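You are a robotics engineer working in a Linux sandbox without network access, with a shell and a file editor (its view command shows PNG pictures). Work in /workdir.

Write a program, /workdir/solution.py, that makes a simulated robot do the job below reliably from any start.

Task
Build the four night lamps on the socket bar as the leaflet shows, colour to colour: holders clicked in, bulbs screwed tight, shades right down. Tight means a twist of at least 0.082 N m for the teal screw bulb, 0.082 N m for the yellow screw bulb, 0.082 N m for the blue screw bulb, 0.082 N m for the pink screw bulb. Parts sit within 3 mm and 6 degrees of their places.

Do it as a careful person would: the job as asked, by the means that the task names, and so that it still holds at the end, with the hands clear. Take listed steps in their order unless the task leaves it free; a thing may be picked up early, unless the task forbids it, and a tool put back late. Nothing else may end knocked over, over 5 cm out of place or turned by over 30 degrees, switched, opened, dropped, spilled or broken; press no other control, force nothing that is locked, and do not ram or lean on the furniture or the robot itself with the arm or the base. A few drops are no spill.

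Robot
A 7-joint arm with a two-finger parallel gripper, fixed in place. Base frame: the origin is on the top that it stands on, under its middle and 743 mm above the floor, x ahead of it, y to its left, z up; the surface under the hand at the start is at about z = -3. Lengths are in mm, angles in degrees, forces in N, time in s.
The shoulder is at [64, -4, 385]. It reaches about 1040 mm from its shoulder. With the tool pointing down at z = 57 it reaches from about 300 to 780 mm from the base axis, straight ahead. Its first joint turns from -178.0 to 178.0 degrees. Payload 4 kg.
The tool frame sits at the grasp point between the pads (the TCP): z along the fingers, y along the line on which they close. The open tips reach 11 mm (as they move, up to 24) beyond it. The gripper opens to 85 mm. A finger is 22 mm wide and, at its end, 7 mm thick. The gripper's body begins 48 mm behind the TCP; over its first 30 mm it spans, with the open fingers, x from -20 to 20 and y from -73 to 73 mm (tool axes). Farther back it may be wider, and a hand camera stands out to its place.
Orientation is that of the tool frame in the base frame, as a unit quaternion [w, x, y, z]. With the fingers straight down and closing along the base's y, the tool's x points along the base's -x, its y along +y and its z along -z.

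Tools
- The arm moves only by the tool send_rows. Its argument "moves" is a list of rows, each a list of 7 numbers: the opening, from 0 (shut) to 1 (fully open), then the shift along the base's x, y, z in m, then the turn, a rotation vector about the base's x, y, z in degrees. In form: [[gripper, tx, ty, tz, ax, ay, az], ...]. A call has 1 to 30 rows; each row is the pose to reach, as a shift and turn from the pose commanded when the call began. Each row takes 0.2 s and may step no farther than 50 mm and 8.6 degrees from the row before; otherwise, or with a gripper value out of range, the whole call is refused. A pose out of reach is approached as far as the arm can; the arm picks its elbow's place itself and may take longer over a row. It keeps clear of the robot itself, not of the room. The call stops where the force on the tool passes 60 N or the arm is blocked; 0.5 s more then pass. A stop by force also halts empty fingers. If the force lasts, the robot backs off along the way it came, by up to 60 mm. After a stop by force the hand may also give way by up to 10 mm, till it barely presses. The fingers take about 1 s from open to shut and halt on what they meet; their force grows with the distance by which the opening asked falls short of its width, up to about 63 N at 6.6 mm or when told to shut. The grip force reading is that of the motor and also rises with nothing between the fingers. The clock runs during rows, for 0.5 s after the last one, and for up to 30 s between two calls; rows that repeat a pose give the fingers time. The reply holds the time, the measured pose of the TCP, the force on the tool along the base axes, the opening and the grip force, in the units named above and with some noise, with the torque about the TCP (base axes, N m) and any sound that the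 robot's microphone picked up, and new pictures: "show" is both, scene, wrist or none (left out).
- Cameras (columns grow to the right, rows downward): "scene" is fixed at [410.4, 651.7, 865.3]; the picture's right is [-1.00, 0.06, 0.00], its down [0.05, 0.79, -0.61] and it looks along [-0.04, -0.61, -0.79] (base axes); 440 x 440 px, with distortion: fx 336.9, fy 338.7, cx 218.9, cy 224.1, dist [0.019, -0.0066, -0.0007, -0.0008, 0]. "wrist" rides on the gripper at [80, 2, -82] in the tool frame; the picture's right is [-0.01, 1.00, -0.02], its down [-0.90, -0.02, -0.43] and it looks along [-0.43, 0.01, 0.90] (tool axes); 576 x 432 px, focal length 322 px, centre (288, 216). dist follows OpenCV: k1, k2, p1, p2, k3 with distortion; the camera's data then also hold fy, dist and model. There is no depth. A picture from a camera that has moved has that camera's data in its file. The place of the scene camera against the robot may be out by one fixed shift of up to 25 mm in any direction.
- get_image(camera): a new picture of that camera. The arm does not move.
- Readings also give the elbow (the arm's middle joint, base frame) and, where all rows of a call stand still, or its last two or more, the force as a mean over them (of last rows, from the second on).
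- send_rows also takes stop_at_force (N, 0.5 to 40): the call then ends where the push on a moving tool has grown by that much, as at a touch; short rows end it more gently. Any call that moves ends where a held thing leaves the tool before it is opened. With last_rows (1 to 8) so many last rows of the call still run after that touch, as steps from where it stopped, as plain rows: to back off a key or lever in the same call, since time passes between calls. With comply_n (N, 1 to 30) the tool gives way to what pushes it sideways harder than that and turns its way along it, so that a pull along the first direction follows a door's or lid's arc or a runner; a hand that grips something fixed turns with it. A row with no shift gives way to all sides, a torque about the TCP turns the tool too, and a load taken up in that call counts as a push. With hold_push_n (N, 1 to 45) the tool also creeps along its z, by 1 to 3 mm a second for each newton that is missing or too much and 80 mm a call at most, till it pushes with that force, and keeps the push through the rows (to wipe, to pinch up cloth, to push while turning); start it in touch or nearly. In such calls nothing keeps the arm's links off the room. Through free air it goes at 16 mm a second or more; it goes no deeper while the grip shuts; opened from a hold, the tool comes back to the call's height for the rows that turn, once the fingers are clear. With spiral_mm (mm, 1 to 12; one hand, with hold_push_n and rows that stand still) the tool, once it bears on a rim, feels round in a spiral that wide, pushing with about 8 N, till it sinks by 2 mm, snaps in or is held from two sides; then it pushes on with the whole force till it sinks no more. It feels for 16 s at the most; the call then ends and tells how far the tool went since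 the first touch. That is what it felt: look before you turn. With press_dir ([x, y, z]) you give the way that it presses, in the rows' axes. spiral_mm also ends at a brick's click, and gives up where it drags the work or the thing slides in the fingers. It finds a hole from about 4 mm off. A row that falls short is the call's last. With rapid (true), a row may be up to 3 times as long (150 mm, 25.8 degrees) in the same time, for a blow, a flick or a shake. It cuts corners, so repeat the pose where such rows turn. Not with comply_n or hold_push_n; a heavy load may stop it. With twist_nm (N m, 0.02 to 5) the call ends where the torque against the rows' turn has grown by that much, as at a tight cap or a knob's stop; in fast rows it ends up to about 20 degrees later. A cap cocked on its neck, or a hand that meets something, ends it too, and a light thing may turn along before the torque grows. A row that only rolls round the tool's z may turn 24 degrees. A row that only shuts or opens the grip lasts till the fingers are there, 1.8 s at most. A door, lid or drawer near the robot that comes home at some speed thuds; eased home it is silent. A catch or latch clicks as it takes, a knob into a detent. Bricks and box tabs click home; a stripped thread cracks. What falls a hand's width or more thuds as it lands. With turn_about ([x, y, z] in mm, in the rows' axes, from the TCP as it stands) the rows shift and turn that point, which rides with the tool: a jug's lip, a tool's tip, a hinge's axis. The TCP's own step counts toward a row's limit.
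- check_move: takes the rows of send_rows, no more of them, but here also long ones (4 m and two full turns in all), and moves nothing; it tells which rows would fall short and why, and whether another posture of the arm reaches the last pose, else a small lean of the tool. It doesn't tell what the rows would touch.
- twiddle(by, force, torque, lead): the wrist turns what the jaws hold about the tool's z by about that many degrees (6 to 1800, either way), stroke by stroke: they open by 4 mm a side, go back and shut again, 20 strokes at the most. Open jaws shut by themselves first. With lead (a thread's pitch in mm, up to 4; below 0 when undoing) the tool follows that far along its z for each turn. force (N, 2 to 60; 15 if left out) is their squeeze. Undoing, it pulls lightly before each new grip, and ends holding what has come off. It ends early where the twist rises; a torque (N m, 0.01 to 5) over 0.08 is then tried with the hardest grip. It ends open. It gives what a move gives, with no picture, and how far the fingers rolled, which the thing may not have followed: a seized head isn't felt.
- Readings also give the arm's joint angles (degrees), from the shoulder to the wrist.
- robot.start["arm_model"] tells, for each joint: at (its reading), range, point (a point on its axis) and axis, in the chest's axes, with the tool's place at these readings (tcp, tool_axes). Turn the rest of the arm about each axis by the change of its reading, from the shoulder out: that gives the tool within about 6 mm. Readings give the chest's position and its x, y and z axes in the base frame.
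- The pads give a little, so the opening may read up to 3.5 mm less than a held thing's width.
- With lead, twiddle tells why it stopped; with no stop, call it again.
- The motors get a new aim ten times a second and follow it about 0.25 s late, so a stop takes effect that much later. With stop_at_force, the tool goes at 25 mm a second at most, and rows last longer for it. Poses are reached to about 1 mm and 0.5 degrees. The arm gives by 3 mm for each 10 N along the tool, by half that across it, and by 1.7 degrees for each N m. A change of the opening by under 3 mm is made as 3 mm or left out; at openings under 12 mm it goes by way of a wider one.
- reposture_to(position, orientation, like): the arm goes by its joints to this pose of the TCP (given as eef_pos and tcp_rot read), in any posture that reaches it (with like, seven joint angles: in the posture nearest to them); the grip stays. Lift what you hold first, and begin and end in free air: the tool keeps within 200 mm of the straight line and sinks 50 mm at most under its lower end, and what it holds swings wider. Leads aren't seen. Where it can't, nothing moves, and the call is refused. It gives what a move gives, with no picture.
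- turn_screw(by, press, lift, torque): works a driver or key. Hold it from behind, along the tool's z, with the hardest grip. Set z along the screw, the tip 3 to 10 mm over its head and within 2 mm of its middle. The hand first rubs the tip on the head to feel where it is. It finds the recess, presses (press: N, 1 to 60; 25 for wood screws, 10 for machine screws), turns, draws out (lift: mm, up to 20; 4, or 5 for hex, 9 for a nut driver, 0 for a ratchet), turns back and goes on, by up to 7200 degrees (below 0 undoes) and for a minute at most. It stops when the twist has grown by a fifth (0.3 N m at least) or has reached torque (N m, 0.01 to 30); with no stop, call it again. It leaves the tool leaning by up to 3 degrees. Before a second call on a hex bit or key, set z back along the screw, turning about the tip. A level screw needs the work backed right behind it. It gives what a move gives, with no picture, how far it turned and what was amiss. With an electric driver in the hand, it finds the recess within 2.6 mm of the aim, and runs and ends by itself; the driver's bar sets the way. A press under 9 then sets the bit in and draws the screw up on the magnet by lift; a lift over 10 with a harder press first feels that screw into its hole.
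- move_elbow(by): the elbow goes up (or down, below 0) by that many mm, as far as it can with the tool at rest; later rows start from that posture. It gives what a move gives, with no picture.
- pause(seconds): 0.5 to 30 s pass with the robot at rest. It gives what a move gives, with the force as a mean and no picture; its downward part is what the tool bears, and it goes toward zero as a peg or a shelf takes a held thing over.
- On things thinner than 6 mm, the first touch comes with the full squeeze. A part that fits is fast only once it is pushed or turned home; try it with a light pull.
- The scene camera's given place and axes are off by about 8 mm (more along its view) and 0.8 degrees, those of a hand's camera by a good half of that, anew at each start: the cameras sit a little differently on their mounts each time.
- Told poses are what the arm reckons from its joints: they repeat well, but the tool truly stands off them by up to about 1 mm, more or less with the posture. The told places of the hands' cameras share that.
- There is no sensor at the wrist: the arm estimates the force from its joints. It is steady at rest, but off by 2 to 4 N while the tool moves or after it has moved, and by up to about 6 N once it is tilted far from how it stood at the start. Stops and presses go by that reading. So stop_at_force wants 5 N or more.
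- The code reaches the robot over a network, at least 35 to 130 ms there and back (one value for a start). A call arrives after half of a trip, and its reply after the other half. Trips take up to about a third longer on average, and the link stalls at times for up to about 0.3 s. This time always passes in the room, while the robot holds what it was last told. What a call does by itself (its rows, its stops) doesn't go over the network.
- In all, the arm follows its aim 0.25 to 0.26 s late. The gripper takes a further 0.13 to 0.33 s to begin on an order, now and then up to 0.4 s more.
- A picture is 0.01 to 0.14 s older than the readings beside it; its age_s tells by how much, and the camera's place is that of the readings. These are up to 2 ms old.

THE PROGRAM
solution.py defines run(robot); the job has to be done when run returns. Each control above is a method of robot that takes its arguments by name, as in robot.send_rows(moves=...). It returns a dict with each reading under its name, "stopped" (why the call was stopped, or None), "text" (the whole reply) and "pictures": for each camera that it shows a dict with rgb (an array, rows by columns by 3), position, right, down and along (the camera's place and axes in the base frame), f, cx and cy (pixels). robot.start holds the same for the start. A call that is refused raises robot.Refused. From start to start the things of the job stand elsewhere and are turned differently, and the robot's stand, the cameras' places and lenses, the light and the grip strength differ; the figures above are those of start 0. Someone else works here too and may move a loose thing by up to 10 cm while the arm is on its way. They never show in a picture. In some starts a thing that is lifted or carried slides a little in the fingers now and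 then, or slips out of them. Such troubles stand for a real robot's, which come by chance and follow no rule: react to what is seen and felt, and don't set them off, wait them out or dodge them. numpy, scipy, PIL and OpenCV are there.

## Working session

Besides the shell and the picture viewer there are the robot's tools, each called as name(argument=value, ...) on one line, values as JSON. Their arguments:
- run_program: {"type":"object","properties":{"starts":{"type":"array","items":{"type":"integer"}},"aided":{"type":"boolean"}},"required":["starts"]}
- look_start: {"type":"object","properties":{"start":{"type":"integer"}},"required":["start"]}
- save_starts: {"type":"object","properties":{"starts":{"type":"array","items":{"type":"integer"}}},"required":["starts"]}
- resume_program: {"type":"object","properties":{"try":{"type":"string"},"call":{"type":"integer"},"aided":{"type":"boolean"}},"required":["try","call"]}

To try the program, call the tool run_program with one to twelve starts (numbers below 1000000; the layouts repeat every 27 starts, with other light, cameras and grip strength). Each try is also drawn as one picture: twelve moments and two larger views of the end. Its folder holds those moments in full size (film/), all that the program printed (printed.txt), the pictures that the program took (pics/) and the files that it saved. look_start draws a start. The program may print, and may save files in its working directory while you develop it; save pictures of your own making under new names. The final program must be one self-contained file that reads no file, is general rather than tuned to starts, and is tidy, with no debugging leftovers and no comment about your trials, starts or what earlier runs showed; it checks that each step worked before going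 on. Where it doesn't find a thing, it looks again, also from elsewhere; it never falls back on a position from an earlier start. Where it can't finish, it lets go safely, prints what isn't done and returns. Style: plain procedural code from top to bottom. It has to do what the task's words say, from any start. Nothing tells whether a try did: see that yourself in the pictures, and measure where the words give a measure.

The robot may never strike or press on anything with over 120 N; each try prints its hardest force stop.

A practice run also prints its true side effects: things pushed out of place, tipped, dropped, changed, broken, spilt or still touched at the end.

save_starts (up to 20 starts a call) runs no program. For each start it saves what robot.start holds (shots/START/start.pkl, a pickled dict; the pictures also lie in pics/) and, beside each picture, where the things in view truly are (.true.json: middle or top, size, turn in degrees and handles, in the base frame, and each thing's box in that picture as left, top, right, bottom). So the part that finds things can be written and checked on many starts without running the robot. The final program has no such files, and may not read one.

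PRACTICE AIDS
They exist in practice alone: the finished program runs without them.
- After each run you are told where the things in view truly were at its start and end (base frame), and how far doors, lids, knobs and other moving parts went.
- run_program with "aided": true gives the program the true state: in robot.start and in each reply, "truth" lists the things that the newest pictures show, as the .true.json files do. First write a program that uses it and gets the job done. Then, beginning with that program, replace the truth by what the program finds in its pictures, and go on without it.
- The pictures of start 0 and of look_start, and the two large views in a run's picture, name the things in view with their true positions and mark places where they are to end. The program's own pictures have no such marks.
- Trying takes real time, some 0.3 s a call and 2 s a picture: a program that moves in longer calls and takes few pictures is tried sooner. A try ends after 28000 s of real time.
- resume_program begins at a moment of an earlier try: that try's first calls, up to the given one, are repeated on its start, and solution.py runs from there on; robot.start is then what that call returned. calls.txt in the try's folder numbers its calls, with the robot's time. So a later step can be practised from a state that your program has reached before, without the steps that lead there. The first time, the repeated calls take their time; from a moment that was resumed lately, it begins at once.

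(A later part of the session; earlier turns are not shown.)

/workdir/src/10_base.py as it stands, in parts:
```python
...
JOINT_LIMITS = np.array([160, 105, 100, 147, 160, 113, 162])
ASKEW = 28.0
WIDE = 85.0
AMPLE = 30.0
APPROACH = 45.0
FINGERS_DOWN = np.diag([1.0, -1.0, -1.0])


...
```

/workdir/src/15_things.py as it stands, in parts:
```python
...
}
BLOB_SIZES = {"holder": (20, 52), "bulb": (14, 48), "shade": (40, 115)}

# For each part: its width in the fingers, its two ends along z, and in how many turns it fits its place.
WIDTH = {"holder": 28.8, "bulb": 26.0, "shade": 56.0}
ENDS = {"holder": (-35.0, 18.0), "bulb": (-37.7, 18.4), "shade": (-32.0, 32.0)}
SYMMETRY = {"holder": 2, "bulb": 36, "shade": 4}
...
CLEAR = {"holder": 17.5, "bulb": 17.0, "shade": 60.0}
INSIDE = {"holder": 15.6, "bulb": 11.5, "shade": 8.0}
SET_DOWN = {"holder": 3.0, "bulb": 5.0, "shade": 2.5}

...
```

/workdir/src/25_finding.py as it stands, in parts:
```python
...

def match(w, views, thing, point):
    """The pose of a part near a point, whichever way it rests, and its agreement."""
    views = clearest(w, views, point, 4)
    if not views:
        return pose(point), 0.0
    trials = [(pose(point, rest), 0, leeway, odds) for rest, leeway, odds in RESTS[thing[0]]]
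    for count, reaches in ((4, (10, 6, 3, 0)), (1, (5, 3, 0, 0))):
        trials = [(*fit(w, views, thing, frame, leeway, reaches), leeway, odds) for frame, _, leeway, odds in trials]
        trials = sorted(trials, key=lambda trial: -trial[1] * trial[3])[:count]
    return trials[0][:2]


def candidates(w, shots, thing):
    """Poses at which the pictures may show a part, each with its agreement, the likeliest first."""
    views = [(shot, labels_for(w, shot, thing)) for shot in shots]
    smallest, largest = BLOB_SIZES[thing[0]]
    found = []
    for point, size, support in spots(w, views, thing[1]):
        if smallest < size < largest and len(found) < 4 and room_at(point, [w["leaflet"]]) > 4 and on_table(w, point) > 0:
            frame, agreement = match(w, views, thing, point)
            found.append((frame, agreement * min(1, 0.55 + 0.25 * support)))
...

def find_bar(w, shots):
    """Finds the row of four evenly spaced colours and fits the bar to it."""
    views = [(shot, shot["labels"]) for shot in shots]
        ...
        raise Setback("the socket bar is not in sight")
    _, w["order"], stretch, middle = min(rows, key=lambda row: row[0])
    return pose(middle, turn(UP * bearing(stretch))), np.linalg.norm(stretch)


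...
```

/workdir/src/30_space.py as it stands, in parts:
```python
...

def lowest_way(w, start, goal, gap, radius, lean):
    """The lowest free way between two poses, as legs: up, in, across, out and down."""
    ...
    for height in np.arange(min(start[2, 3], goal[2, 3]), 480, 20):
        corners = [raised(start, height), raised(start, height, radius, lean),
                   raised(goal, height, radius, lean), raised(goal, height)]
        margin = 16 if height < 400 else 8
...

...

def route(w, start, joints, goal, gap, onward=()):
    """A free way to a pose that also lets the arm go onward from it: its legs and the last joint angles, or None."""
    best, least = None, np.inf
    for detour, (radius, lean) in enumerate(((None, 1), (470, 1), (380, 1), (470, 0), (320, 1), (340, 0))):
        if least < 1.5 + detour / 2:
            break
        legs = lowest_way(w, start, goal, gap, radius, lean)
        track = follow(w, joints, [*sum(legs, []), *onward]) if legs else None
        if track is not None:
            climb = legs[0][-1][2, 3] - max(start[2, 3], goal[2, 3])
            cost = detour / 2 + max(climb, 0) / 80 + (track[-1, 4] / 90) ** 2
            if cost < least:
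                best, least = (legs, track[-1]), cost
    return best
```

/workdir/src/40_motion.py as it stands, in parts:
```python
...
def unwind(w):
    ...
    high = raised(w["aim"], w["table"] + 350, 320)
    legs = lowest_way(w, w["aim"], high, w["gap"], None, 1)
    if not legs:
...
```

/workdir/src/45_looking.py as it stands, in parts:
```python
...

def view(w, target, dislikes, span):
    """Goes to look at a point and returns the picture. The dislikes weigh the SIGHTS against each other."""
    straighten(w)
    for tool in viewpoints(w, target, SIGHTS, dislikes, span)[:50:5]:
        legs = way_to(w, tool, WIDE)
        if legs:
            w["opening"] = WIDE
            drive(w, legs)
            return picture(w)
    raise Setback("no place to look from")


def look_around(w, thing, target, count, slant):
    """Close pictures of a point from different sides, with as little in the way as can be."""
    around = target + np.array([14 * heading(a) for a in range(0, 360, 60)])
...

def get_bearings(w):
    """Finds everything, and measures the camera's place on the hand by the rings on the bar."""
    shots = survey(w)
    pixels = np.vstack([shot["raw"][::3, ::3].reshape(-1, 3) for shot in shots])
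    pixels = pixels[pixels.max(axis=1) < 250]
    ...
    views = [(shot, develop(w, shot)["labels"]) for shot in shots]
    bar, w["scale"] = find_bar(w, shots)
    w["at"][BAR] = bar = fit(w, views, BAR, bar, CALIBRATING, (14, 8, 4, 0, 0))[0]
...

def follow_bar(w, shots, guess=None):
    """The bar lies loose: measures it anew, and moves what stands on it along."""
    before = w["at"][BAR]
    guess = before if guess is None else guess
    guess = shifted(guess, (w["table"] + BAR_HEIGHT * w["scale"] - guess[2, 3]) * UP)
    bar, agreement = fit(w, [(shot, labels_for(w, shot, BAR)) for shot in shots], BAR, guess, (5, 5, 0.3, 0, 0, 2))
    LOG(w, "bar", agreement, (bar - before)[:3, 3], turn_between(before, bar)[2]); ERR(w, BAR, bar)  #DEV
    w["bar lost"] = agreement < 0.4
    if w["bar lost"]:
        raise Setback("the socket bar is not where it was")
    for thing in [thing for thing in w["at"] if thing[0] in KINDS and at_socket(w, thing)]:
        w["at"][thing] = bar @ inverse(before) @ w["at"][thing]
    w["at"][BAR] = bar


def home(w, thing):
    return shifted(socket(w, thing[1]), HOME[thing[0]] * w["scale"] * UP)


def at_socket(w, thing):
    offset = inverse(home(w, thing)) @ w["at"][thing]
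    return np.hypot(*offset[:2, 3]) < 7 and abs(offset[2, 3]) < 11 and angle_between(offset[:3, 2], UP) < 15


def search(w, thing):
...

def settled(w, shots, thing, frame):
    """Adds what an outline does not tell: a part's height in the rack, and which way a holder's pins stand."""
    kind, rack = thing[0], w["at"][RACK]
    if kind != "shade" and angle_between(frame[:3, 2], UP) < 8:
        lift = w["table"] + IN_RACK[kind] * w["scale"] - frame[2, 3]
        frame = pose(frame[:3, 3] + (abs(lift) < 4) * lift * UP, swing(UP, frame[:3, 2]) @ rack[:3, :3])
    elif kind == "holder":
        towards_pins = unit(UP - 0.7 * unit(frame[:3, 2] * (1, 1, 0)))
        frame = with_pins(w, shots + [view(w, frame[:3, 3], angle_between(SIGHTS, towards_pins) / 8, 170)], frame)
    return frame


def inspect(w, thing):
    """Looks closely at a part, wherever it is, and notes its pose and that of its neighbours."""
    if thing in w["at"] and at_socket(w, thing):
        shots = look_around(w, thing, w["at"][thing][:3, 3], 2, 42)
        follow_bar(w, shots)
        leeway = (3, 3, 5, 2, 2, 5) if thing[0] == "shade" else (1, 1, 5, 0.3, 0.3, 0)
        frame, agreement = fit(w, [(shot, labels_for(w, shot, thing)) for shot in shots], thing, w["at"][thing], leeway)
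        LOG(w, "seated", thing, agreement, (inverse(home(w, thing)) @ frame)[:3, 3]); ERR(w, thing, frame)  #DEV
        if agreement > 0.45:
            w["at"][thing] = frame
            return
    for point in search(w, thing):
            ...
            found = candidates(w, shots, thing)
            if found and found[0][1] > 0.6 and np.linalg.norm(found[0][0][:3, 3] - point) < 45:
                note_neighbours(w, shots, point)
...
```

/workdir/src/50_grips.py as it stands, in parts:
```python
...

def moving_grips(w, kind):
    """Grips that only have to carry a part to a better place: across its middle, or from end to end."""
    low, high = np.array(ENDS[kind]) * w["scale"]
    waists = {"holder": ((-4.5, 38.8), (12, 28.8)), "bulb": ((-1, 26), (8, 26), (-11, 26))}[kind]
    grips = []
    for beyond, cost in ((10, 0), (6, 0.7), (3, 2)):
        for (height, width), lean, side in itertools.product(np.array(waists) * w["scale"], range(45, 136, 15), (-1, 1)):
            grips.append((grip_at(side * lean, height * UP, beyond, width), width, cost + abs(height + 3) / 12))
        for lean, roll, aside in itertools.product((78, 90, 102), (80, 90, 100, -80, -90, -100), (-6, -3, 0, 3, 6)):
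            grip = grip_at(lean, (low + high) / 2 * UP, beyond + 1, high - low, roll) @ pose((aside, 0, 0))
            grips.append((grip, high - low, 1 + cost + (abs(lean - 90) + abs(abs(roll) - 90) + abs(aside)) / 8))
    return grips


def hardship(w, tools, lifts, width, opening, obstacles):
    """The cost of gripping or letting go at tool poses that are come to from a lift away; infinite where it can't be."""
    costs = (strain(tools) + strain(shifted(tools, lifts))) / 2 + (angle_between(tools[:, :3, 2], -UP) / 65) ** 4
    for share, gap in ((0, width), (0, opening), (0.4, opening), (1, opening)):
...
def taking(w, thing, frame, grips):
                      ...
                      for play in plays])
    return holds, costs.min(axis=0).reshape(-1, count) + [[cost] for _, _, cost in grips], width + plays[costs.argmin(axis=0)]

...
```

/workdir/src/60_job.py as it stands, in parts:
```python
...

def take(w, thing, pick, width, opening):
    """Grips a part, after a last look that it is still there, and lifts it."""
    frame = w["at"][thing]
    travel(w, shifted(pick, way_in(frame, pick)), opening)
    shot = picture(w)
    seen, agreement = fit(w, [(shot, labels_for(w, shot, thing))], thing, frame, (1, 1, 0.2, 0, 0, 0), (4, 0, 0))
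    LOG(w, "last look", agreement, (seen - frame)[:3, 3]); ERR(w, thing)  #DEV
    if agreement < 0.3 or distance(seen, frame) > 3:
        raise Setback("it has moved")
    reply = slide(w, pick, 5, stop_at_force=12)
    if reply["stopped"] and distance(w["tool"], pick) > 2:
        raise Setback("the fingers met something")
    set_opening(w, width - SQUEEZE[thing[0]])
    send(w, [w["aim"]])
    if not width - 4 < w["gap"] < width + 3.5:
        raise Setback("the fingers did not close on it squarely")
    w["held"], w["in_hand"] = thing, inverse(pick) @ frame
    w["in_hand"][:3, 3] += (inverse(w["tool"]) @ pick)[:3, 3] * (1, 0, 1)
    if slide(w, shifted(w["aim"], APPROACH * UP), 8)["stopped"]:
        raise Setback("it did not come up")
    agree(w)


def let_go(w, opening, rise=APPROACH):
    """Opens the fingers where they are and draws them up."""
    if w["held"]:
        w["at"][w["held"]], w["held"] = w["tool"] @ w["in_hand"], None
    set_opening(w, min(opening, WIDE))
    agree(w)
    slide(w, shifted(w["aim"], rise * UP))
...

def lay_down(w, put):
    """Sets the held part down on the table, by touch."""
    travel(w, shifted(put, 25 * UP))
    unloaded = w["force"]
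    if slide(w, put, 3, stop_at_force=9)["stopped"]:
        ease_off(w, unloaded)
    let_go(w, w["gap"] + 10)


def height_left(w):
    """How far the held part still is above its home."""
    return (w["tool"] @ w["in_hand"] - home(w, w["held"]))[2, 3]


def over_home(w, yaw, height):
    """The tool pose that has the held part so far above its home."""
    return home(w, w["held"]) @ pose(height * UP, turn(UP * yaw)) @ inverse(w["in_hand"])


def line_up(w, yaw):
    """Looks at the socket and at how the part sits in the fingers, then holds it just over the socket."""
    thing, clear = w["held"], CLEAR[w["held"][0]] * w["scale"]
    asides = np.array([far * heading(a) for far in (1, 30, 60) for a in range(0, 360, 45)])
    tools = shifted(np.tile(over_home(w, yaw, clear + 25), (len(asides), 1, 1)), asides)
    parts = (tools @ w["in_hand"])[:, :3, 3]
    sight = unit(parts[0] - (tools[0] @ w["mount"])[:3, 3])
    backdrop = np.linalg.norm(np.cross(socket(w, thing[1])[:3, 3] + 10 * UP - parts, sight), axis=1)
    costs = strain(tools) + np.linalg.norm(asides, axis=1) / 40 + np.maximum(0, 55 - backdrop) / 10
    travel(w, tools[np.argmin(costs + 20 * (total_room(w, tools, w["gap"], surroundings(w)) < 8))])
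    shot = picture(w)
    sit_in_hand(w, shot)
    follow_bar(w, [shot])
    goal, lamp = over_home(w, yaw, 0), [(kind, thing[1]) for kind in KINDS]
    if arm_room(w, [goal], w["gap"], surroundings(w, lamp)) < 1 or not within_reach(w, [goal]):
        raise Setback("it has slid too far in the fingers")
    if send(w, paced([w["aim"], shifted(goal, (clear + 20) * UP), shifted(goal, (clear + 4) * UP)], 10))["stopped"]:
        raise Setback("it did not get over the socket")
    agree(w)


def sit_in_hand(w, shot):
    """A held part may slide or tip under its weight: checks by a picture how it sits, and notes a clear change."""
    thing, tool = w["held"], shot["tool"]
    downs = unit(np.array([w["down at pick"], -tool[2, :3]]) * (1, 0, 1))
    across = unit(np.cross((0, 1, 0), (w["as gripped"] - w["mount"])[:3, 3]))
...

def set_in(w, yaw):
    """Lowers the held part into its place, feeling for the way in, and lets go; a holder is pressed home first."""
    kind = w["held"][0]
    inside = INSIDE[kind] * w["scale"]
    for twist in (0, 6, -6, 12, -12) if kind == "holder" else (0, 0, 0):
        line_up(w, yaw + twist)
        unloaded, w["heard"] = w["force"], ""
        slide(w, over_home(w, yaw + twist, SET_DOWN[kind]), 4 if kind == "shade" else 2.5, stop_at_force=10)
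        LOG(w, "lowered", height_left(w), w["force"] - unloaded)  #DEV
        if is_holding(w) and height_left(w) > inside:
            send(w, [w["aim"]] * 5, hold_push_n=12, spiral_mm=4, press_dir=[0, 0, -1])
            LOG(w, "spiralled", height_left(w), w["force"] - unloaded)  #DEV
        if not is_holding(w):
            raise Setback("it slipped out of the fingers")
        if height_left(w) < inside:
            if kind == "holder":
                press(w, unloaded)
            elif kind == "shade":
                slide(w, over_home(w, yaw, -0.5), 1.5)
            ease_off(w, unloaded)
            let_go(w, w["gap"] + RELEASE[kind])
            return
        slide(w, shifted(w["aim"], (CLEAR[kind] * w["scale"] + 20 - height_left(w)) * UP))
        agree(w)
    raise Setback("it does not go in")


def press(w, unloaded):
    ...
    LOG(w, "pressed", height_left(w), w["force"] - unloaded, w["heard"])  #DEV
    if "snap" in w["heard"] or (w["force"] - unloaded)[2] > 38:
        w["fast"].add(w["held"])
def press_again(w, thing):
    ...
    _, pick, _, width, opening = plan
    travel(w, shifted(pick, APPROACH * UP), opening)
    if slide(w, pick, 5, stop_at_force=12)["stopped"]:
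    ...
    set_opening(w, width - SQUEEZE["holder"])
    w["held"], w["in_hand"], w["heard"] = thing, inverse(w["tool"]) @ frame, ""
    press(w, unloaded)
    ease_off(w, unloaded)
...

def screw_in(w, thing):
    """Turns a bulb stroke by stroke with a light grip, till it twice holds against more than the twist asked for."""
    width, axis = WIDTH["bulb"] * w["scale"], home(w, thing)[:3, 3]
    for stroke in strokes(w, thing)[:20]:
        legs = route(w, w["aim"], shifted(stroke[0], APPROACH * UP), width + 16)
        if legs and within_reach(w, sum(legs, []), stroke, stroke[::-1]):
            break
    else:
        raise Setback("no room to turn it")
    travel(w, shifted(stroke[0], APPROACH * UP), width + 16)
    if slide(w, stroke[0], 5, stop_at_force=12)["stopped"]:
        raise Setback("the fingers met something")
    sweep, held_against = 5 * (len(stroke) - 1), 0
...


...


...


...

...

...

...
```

View /workdir/view/m1.png

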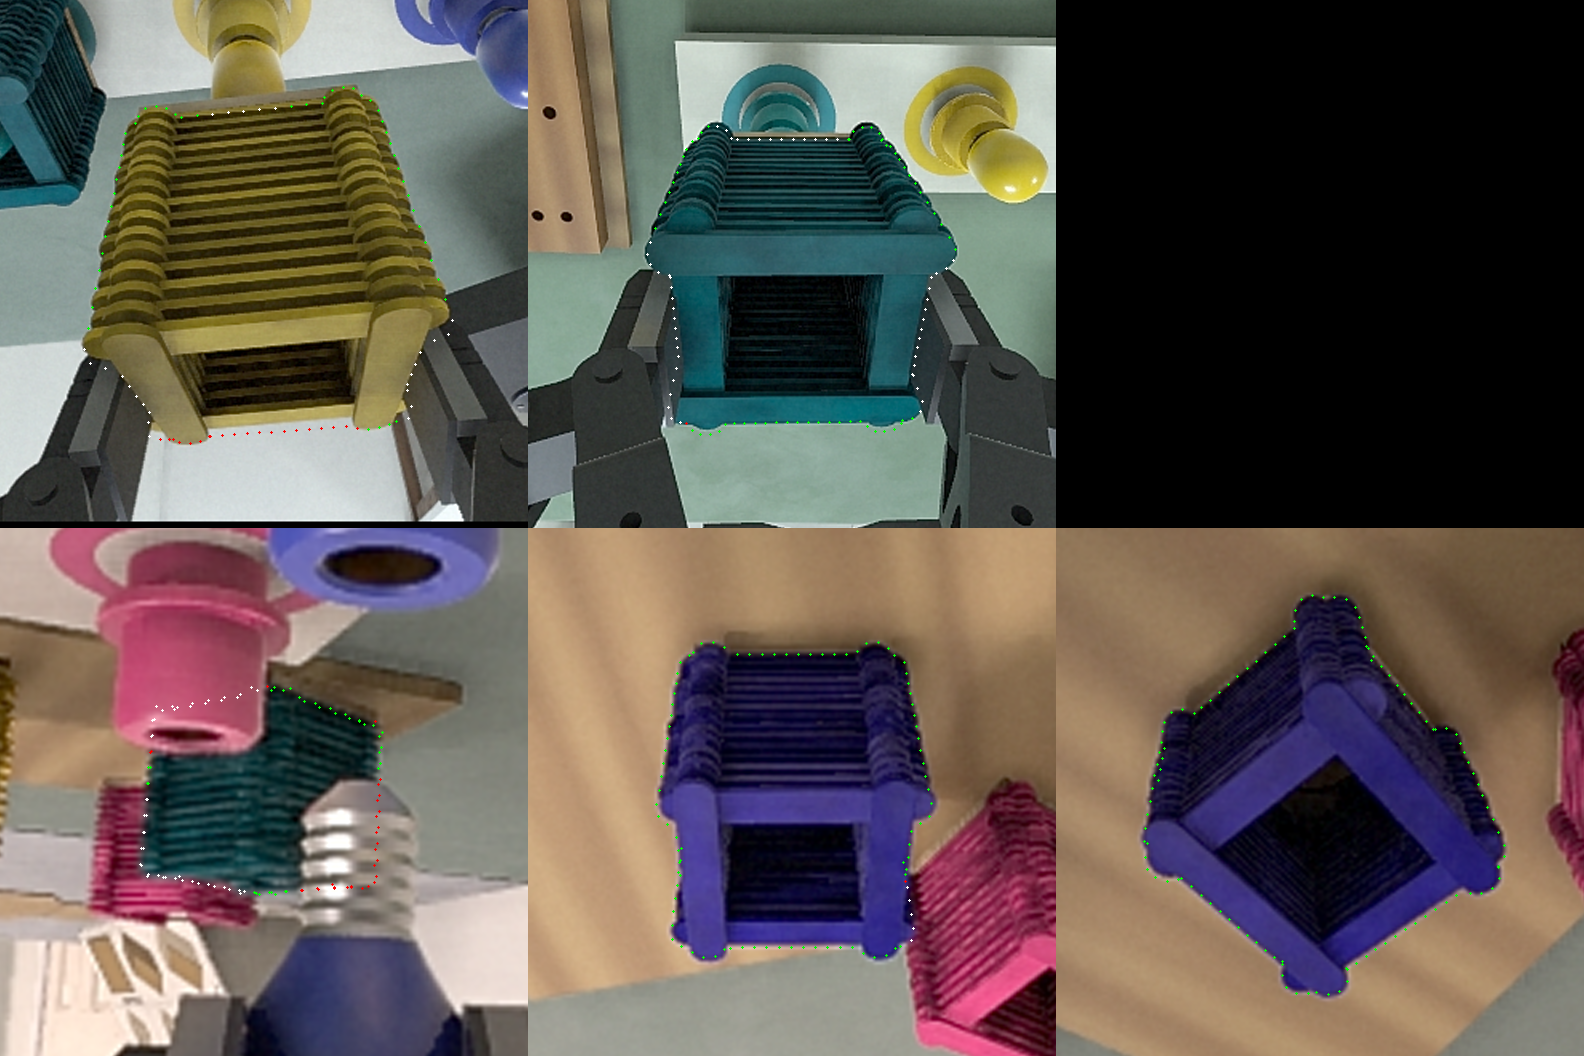

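```bash
cd /workdir && python3 - <<'E'
exec(open('dev/ed.py').read())
rep('ASKEW = 28.0\n','''ASKEW = 28.0

# The wrist's radius and the tool's lean (None: as they are) after setting out and before arriving, the plainest first.
DETOURS = [((radius, None),) * 2 for radius in (None, 470, 380, 320)] + list(
    itertools.product(((450, 0), (330, 0), (290, -50)), repeat=2))
''')
fn('raised','''
def raised(tool, height, radius=None, lean=None):
    """The pose lifted to a height, with another lean and radius if given, as far as the arm allows it."""
    polar = to_polar(tool)
    if height <= polar[2] and radius is None:
        return tool
    polar[2] = max(polar[2], height)
    if lean is not None:
        polar[3:5] = 0, lean
    rise = polar[2] - HAND * from_polar(polar)[2, 2] - SHOULDER[2]
    polar[1] = np.clip(radius or polar[1], np.sqrt(max((NEAREST + 1) ** 2 - rise ** 2, 0)),
                       np.sqrt((FARTHEST - 1) ** 2 - rise ** 2))
    return from_polar(polar)
''')
rep('def lowest_way(w, start, goal, gap, radius, lean):','def lowest_way(w, start, goal, gap, detour):')
rep('''        corners = [raised(start, height), raised(start, height, radius, lean),
                   raised(goal, height, radius, lean), raised(goal, height)]''','''        corners = [raised(start, height), raised(start, height, *detour[0]),
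                   raised(goal, height, *detour[1]), raised(goal, height)]''')
rep('lowest_way(w, w["aim"], high, w["gap"], None, 1)','lowest_way(w, w["aim"], high, w["gap"], DETOURS[0])')
fn('route','''
def route(w, start, joints, goal, gap, onward=()):
    """A free way to a pose that also lets the arm go onward from it: its legs and the last joint angles, or None."""
    best, least = None, np.inf
    for rank, detour in enumerate(DETOURS):
        if least < 1.5 + rank / 2:
            break
        legs = lowest_way(w, start, goal, gap, detour)
        track = follow(w, joints, [*sum(legs, []), *onward]) if legs else None
        if track is not None:
            climb = legs[0][-1][2, 3] - max(start[2, 3], goal[2, 3])
            cost = rank / 4 + max(climb, 0) / 80 + (track[-1, 4] / 90) ** 2
            if cost < least:
                best, least = (legs, track[-1]), cost
    return best
''')
fn('view','''
def view(w, target, dislikes, span):
    """Goes to look at a point and returns the picture. The dislikes weigh the SIGHTS against each other."""
    if not w["held"]:
        w["opening"] = WIDE
    for prepare in (straighten, unwind):
        prepare(w)
        for tool in viewpoints(w, target, SIGHTS, dislikes, span)[:50:7]:
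            legs = way_to(w, tool, WIDE)
            if legs:
                drive(w, legs)
                return picture(w)
    raise Setback("no place to look from")
''')
rep('''SET_DOWN = {''','''SET_DOWN = {''')
rep('''BLOB_SIZES = {"holder": (20, 52), "bulb": (14, 48), "shade": (40, 115)}
''','''BLOB_SIZES = {"holder": (20, 52), "bulb": (14, 48), "shade": (40, 115)}

# The share of its outline that has to agree with close pictures; a bulb mirrors what is round it.
CONVINCING = {"holder": 0.52, "bulb": 0.42, "shade": 0.45}
''')
fn('match','''
def match(w, views, thing, point):
    """The pose of a part near a point, whichever way it rests, and its agreement."""
    views = clearest(w, views, point, 4)
    if not views:
        return pose(point), 0.0
    trials = [(pose(point, rest), 0, leeway, odds) for rest, leeway, odds in RESTS[thing[0]]]
    for count, reaches in ((4, (10, 6, 3, 0)), (1, (5, 3, 0, 0))):
        trials = [(*fit(w, views, thing, frame, leeway, reaches), leeway, odds) for frame, _, leeway, odds in trials]
        worth = [agreement * odds * (1 + 0.4 * in_rack(w, thing, frame)) for frame, agreement, _, odds in trials]
        trials = [trials[i] for i in np.argsort(worth)[::-1][:count]]
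    return trials[0][:2]


def in_rack(w, thing, frame):
    """Whether a part stands upright over the rack, as high as it does in its hole."""
    x, y, z = place(inverse(w["at"][RACK]), frame[:3, 3]) / w["scale"]
    return (thing[0] in IN_RACK and abs(x) < 70 and abs(y) < 120 and abs(z - IN_RACK[thing[0]]) < 4
            and angle_between(frame[:3, 2], UP) < 6)
''')
fn('settled','''
def settled(w, shots, thing, frame):
    """Adds what an outline does not tell: a part's height in the rack, a holder's pins and a shade's top end."""
    kind, rack, upright = thing[0], w["at"][RACK], angle_between(frame[:3, 2], UP) < 10
    if kind != "shade" and upright:
        lift = in_rack(w, thing, frame) * (w["table"] + IN_RACK[kind] * w["scale"] - frame[2, 3])
        beneath = w["at"][BAR] if distance(frame, home(w, thing)) < 25 else rack
        return pose(frame[:3, 3] + lift * UP, swing(UP, frame[:3, 2]) @ beneath[:3, :3])
    if kind == "bulb":
        return frame
    if not upright:
        towards_foot = unit(UP - 0.7 * frame[:3, 2] * (1, 1, 0))
        shots = shots + [view(w, frame[:3, 3], angle_between(SIGHTS, towards_foot) / 8, 170)]
    return with_pins(w, shots, frame) if kind == "holder" else right_way_up(w, shots, thing, frame)
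''')
rep('''def find_bar(w, shots):''','''def right_way_up(w, shots, thing, frame):
    """Of a shade's two ends only the top shows its colour: turns its pose over if the pictures say so."""
    turned_over, votes = frame @ pose(4.3 * w["scale"] * UP, FINGERS_DOWN), 0.0
    rim = np.vstack([np.linspace((23, -20, 31), (23, 20, 31), 6) @ turn(UP * side) for side in (0, 90, 180, 270)])
    for (sign, trial), shot in itertools.product(((1, frame), (-1, turned_over)), shots):
        points = place(trial, rim * w["scale"])
        facing = trial[:3, 2] @ unit(camera(w, shot)[:3, 3] - points.mean(axis=0))
        seen = sample(shot["labels"], project(w, shot, points)[0], HIDDEN)
        votes += sign * max(facing - 0.2, 0) * (np.mean(seen == thing[1]) - 0.6 * np.mean(seen != HIDDEN))
    return frame if votes >= 0 else turned_over


def find_bar(w, shots):''')
rep('''            if found and found[0][1] > 0.6 and''','''            if found and found[0][1] > CONVINCING[thing[0]] and''')
rep('''        if agreement > 0.45:
            w["at"][thing] = frame
            return''','''        if agreement > 0.4:
            w["at"][thing] = frame
            return''')
fn('moving_grips','''
def moving_grips(w, kind):
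    """Grips that only have to carry a part to a better place: across its middle, by an end, or from end to end."""
    low, high = np.array(ENDS[kind]) * w["scale"]
    waists = {"holder": ((-4.5, 38.8), (12, 28.8)), "bulb": ((-1, 26), (8, 26), (-11, 26)), "shade": ()}[kind]
    grips, deeper = [], 1
    if kind == "shade":
        grips, deeper = building_grips(w, kind), -20
        grips += [(pose(rotation=FINGERS_DOWN) @ grip, width, cost) for grip, width, cost in grips]
    for beyond, cost in ((10, 0), (6, 0.7), (3, 2)):
        for (height, width), lean, side in itertools.product(np.array(waists) * w["scale"], range(45, 136, 15), (-1, 1)):
            grips.append((grip_at(side * lean, height * UP, beyond, width), width, cost + abs(height + 3) / 12))
        for lean, roll, aside in itertools.product((78, 90, 102), (80, 90, 100, -80, -90, -100), (-6, -3, 0, 3, 6)):
            grip = grip_at(lean, (low + high) / 2 * UP, beyond + deeper, high - low, roll) @ pose((aside, 0, 0))
            grips.append((grip, high - low, 3 + cost + (abs(lean - 90) + abs(abs(roll) - 90) + abs(aside)) / 8))
    return grips
''')
rep('''    return holds, costs.min(axis=0).reshape''','''    for failed in w["failed picks"]:
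        costs += 4 * ((np.linalg.norm((picks - failed)[:, :3, 3], axis=1) < 12)
                      & (np.linalg.norm((picks - failed)[:, :3, :3], axis=(1, 2)) < 0.5))
    return holds, costs.min(axis=0).reshape''')
fn('take','''
def take(w, thing, pick, width, opening):
    """Grips a part, after a last look that it is still there, and lifts it."""
    frame = w["at"][thing]
    w["failed picks"].append(pick)
    travel(w, shifted(pick, way_in(frame, pick)), opening, [pick])
    shot = picture(w)
    seen, agreement = fit(w, [(shot, labels_for(w, shot, thing))], thing, frame, (1, 1, 0.2, 0, 0, 0), (4, 0, 0))
    LOG(w, "last look", agreement, (seen - frame)[:3, 3]); ERR(w, thing)  #DEV
    if agreement < 0.27 or distance(seen, frame) > 3:
        raise Setback("it has moved")
    reply = slide(w, pick, 5, stop_at_force=12)
    if reply["stopped"] and distance(w["tool"], pick) > 2:
        raise Setback("the fingers met something")
    set_opening(w, width - SQUEEZE[thing[0]])
    send(w, [w["aim"]])
    if not width - 4 < w["gap"] < width + 3.5:
        raise Setback("the fingers did not close on it squarely")
    hold(w, thing, shifted(inverse(pick) @ frame, (inverse(w["tool"]) @ pick)[:3, 3] * (1, 0, 1)))
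    if slide(w, shifted(w["aim"], APPROACH * UP), 8)["stopped"]:
        raise Setback("it did not come up")
    agree(w)
    w["failed picks"].pop()


def hold(w, thing, in_hand):
    """Notes that the fingers hold a part, and how."""
    w["held"], w["in_hand"], w["as gripped"], w["down at pick"] = thing, in_hand, in_hand, -w["tool"][2, :3]
''')
fn('lay_down','''
def lay_down(w, put):
    """Sets the held part down on the table, by touch."""
    travel(w, shifted(put, 30 * UP), onward=[put])
    unloaded = w["force"]
    if slide(w, put, 3, stop_at_force=9)["stopped"]:
        ease_off(w, unloaded)
    let_go(w, w["gap"] + 10)


def put_aside(w):
    """Lays the held part on bare table, as nearly the way it would rest as the hand allows."""
    kind = w["held"][0]
    rotations = np.array([turn(UP * azimuth) @ turn((0, lean, 0)) @ FINGERS_DOWN @ w["in_hand"][:3, :3]
                          for azimuth in range(0, 360, 30) for lean in range(-64, 65, 2)])
    tilts = angle_between(rotations[:, :, 2], UP)
    toppling = np.abs(wrap(tilts, 90)) / 3 if kind == "shade" else np.abs(tilts - 97) / 12
    for spot in free_spots(w, w["held"]):
        puts = np.array([resting(w, kind, rotation, spot) for rotation in rotations]) @ inverse(w["in_hand"])
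        costs = toppling + hardship(w, puts, 30 * UP, w["gap"], w["gap"] + 10, surroundings(w))
        for put in puts[np.argsort(costs)[:min(5, np.isfinite(costs).sum())]]:
            if way_to(w, shifted(put, 30 * UP), w["gap"], [put]):
                return lay_down(w, put)
    unwind(w)
    raise Setback("no place to lay it down")
''')
fn('line_up','''
def line_up(w, yaw):
    """Looks at the socket and at how the part sits in the fingers, then holds it just over the socket."""
    thing, clear = w["held"], CLEAR[w["held"][0]] * w["scale"]
    asides = np.array([far * heading(a) for far in (1, 30, 60) for a in range(0, 360, 45)])
    tools = shifted(np.tile(over_home(w, yaw, clear + 28), (len(asides), 1, 1)), asides)
    parts = (tools @ w["in_hand"])[:, :3, 3]
    sight = unit(parts[0] - (tools[0] @ w["mount"])[:3, 3])
    backdrop = np.linalg.norm(np.cross(socket(w, thing[1])[:3, 3] + 10 * UP - parts, sight), axis=1)
    costs = strain(tools) + np.linalg.norm(asides, axis=1) / 40 + np.maximum(0, 55 - backdrop) / 10
    lookout = tools[np.argmin(costs + 20 * (total_room(w, tools, w["gap"], surroundings(w)) < 8))]
    travel(w, lookout, onward=line(lookout, over_home(w, yaw, 0)))
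    shot = picture(w)
    sit_in_hand(w, shot)
    if not follow_bar(w, [shot]):
        find_bar_again(w, socket(w, thing[1])[:3, 3])
        travel(w, over_home(w, yaw, clear + 28), onward=[over_home(w, yaw, 0)])
    path = [w["aim"], over_home(w, yaw, clear + 24), over_home(w, yaw, clear + 6), over_home(w, yaw, 0)]
    others = surroundings(w, [(kind, thing[1]) for kind in KINDS])
    if arm_room(w, path[1:], w["gap"], others).min() < 1 or follow(w, w["joints"], path, 6) is None:
        raise Setback("it has slid too far in the fingers")
    if send(w, paced(path[:-1], 10))["stopped"]:
        raise Setback("it did not get over the socket")
    agree(w)
''')
fn('follow_bar','''
def follow_bar(w, shots, guess=None):
    """The bar lies loose: measures it anew and moves what stands on it along. Tells whether it was seen."""
    before = w["at"][BAR]
    guess = before if guess is None else guess
    guess = shifted(guess, (w["table"] + BAR_HEIGHT * w["scale"] - guess[2, 3]) * UP)
    bar, agreement = fit(w, [(shot, labels_for(w, shot, BAR)) for shot in shots], BAR, guess, (5, 5, 0.3, 0, 0, 2))
    LOG(w, "bar", agreement, (bar - before)[:3, 3], turn_between(before, bar)[2]); ERR(w, BAR, bar)  #DEV
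    if agreement < 0.4:
        return False
    for thing in [thing for thing in w["at"] if thing[0] in KINDS and at_socket(w, thing)]:
        w["at"][thing] = bar @ inverse(before) @ w["at"][thing]
    w["at"][BAR] = bar
    return True


def find_bar_again(w, point):
    """Looks for the bar from above a point and, if it is not there, over the whole table."""
    if not follow_bar(w, [view(w, point, angle_between(SIGHTS, UP) / 10, 260)]):
        shots = survey(w)
        bar, _, order = find_bar(w, shots)
        if not follow_bar(w, shots, bar @ pose(rotation=turn(UP * 180 * (order != w["order"])))):
            raise Setback("the socket bar is not where it was")
''')
rep('''    _, w["order"], stretch, middle = min(rows, key=lambda row: row[0])
    return pose(middle, turn(UP * bearing(stretch))), np.linalg.norm(stretch)''','''    _, order, stretch, middle = min(rows, key=lambda row: row[0])
    return pose(middle, turn(UP * bearing(stretch))), np.linalg.norm(stretch), order''')
rep('''"""Finds the row of four evenly spaced colours and fits the bar to it."""''','''"""Finds the row of four evenly spaced colours: the bar's rough pose, its size and the order of its colours."""''')
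rep('''        follow_bar(w, shots)
        leeway =''','''        if not follow_bar(w, shots):
            find_bar_again(w, w["at"][BAR][:3, 3])
            shots = look_around(w, thing, w["at"][thing][:3, 3], 2, 42)
        leeway =''')
fn('survey','''
def survey(w, variation=0):
    """Pictures of the whole work area from high up."""
    shots = []
    for sweep, spin in [(70, -50), (45, -30), (50, 15), (78, 55)] + [(sweep, 70) for sweep in range(56, -77, -22)]:
        lean = 10 * heading(spin - 40 * variation)
        tool = from_polar((sweep - 6 * variation, 350, 410, lean[1], -8 - lean[0], spin - 40 * variation))
        travel(w, tool, None if w["held"] else WIDE)
        shots.append(picture(w))
    return shots
''')
rep('''def get_bearings(w):''','''def get_bearings(w, variation):''')
rep('''    shots = survey(w)
    pixels =''','''    shots = survey(w, variation)
    w["at"], w["mount"] = {}, w["told mount"]
    pixels =''')
rep('''    bar, w["scale"] = find_bar(w, shots)''','''    bar, w["scale"], w["order"] = find_bar(w, shots)''')
fn('set_in','''
def set_in(w, yaw):
    """Lowers the held part into its place, feeling for the way in, and lets go; a holder is pressed home first."""
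    kind = w["held"][0]
    for twist, spiral in ((0, 4), (7, 4), (-7, 5), (14, 6), (-14, 6)) if kind == "holder" else ((0, 4), (0, 6), (0, 8)):
        line_up(w, yaw + twist)
        unloaded, w["heard"] = w["force"], ""
        slide(w, over_home(w, yaw + twist, SET_DOWN[kind]), 4 if kind == "shade" else 2.5, stop_at_force=10)
        LOG(w, "lowered", height_left(w), w["force"] - unloaded)  #DEV
        if is_holding(w) and height_left(w) > INSIDE[kind] * w["scale"]:
            send(w, [w["aim"]] * 5, hold_push_n=12, spiral_mm=spiral, press_dir=[0, 0, -1])
            LOG(w, "spiralled", height_left(w), w["force"] - unloaded)  #DEV
        if not is_holding(w):
            raise Setback("it slipped out of the fingers")
        if kind == "holder" and height_left(w) < CLEAR[kind] * w["scale"] - 1.8:
            press(w, unloaded)
        if height_left(w) < INSIDE[kind] * w["scale"] or w["held"] in w["fast"]:
            if kind == "shade":
                slide(w, over_home(w, yaw, -0.5), 1.5)
            ease_off(w, unloaded)
            let_go(w, w["gap"] + RELEASE[kind])
            return
        slide(w, shifted(w["aim"], (CLEAR[kind] * w["scale"] + 24 - height_left(w)) * UP), 6)
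        agree(w)
    raise Setback("it does not go in")
''')
rep('''INSIDE = {"holder": 15.6,''','''INSIDE = {"holder": 10.0,''')
rep('''    if "snap" in w["heard"] or (w["force"] - unloaded)[2] > 38:''','''    if "snap" in w["heard"] or ((w["force"] - unloaded)[2] > 38 and height_left(w) < 2):''')
rep('''    w["held"], w["in_hand"], w["heard"] = thing, inverse(w["tool"]) @ frame, ""
''','''    hold(w, thing, inverse(w["tool"]) @ frame)
''')
rep('''    unloaded = w["force"]
    set_opening(w, width - SQUEEZE["holder"])''','''    unloaded, w["heard"] = w["force"], ""
    set_opening(w, width - SQUEEZE["holder"])''')
rep('''    travel(w, shifted(pick, APPROACH * UP), opening)''','''    travel(w, shifted(pick, APPROACH * UP), opening, [pick])''')
fn('screw_in','''
def screw_in(w, thing):
    """Turns a bulb stroke by stroke, with no more grip than it takes, till it twice holds against ample twist."""
    width, axis = WIDTH["bulb"] * w["scale"], home(w, thing)[:3, 3]
    for stroke in strokes(w, thing)[:20]:
        legs = way_to(w, shifted(stroke[0], APPROACH * UP), WIDE, stroke + stroke[::-1])
        if legs:
            break
    else:
        raise Setback("no room to turn it")
    w["opening"] = width + 16
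    drive(w, legs)
    if slide(w, stroke[0], 5, stop_at_force=12)["stopped"]:
        raise Setback("the fingers met something")
    sweep, squeeze, held_against = 5 * (len(stroke) - 1), 3.2, 0
    thread_left = 360 * (w["at"][thing][2, 3] - axis[2] - 1) / (PITCH * w["scale"])
    sinking = list(shifted(np.array(stroke), np.outer(np.linspace(0.5, 0.5 + PITCH * sweep / 360, len(stroke)), -UP)))
    for turned in range(sweep, 1000 + 6 * sweep, sweep):
        set_opening(w, width - squeeze)
        if send(w, [w["aim"]] + paced(sinking, 10) + sinking[-1:] * 2)["stopped"] or not is_holding(w, 0.7):
            raise Setback("the fingers lost it while turning")
        twist = twist_on(w, axis)
        set_opening(w, width + 9)
        send(w, [w["aim"]])
        twist -= twist_on(w, axis)
        LOG(w, "stroke", turned, "twist %.3f" % twist, squeeze)  #DEV
        if turned > thread_left and twist > (2.6 if squeeze < 8 else 1.3) * TIGHT:
            held_against += 1
        else:
            held_against, squeeze = 0, min(squeeze + 2 * (turned > thread_left + 45), 9)
        if held_against == 2:
            w["fast"].add(thing)
            break
        send(w, paced(stroke[::-1], 10))
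    let_go(w, width + 12)
    w["at"][thing] = home(w, thing)
''')
fn('is_holding','''
def is_holding(w, margin=1.5):
    return w["gap"] > w["opening"] + margin
''')
fn('bring','''
def bring(w, thing):
    """Sets a loose part in its place; if it lies too awkwardly for that, lays it down handier."""
    direct, detour = workable(w, w["at"][thing], plans_to_build(w, thing, w["at"][thing])), None
    if not direct or (direct[0] > 6 and thing not in w["laid"]):
        detour = plan_to_move(w, thing, direct[0] - 2.5 if direct else np.inf)
    if not direct and not detour:
        raise Setback("there is no way to grip it")
    _, pick, put, width, opening = detour or direct
    take(w, thing, pick, width, opening)
    if detour:
        lay_down(w, put)
        w["laid"].add(thing)
    else:
        set_in(w, bearing((inverse(home(w, thing)) @ put @ w["in_hand"])[:3, 0]))
''')
fn('recover','''
def recover(w):
    """After a setback: puts down what the fingers still hold, and gets them clear."""
    if w["held"] and is_holding(w):
        slide(w, raised(w["aim"], min(w["aim"][2, 3] + 30, w["table"] + 200)), 6)
        agree(w)
        sit_in_hand(w, picture(w))
        put_aside(w)
    elif w["held"]:
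        fallen, w["held"] = w["held"], None
        w["at"][fallen] = pose((*w["tool"][:2, 3], w["table"] + 20), LYING[0])
    if w["gap"] < WIDE - 5 and w["tool"][2, 3] < w["table"] + 200:
        let_go(w, w["gap"] + 10 * is_holding(w, 0.7))
    unwind(w)
    w["upset"] = False
''')
fn('build','''
def build(w, thing, rounds):
    """Looks at a part and does what it still needs, till it is seen to be built in."""
    for left in range(rounds, -1, -1):
        try:
            LOG(w, "=====", name(thing), left)  #DEV
            if w["upset"]:
                recover(w)
            if not inspect(w, thing) or is_built(w, thing) or not left:
                return
            w["fast"].discard(thing)
            straighten(w)
            if thing[0] == "shade" or not at_socket(w, thing):
                bring(w, thing)
            elif thing[0] == "holder":
                press_again(w, thing)
            else:
                screw_in(w, thing)
        except (Setback, w["robot"].Refused) as setback:
            print("%s: %s" % (name(thing), setback))
            LOG(w, "SETBACK", setback)  #DEV
            w["upset"] = True
        except Exception:  #DEV
            import traceback; LOG(w, "CRASH", traceback.format_exc()); w["upset"] = True; return  #DEV
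''')
rep('''"bar lost": False, "upset": False}''','''"upset": False, "failed picks": [], "laid": set()}''')
E
sed -n '/^def search/,/^def settled/p;/^def inspect/,/^def note_n/p' src/45_looking.py >/dev/null; grep -h "\] bar " runs/014_*/log.txt | sed 's/.*\] bar //; s/[][]//g' | awk '{d=sqrt($2*$2+$3*$3); b=int($1*10); n[b]++; s[b]+=d; if(d>m[b])m[b]=d} END{for(b in n) print b/10,n[b],s[b]/n[b],m[b]}' | sort
```

```text
0.2 1 0.323883 0.323883
0.4 4 0.294442 0.539073
0.5 5 0.277039 0.402492
0.6 11 0.342039 0.867698
0.7 40 0.319573 1.12446
0.8 159 0.305407 1.26764
0.9 24 0.381089 1.05418
```

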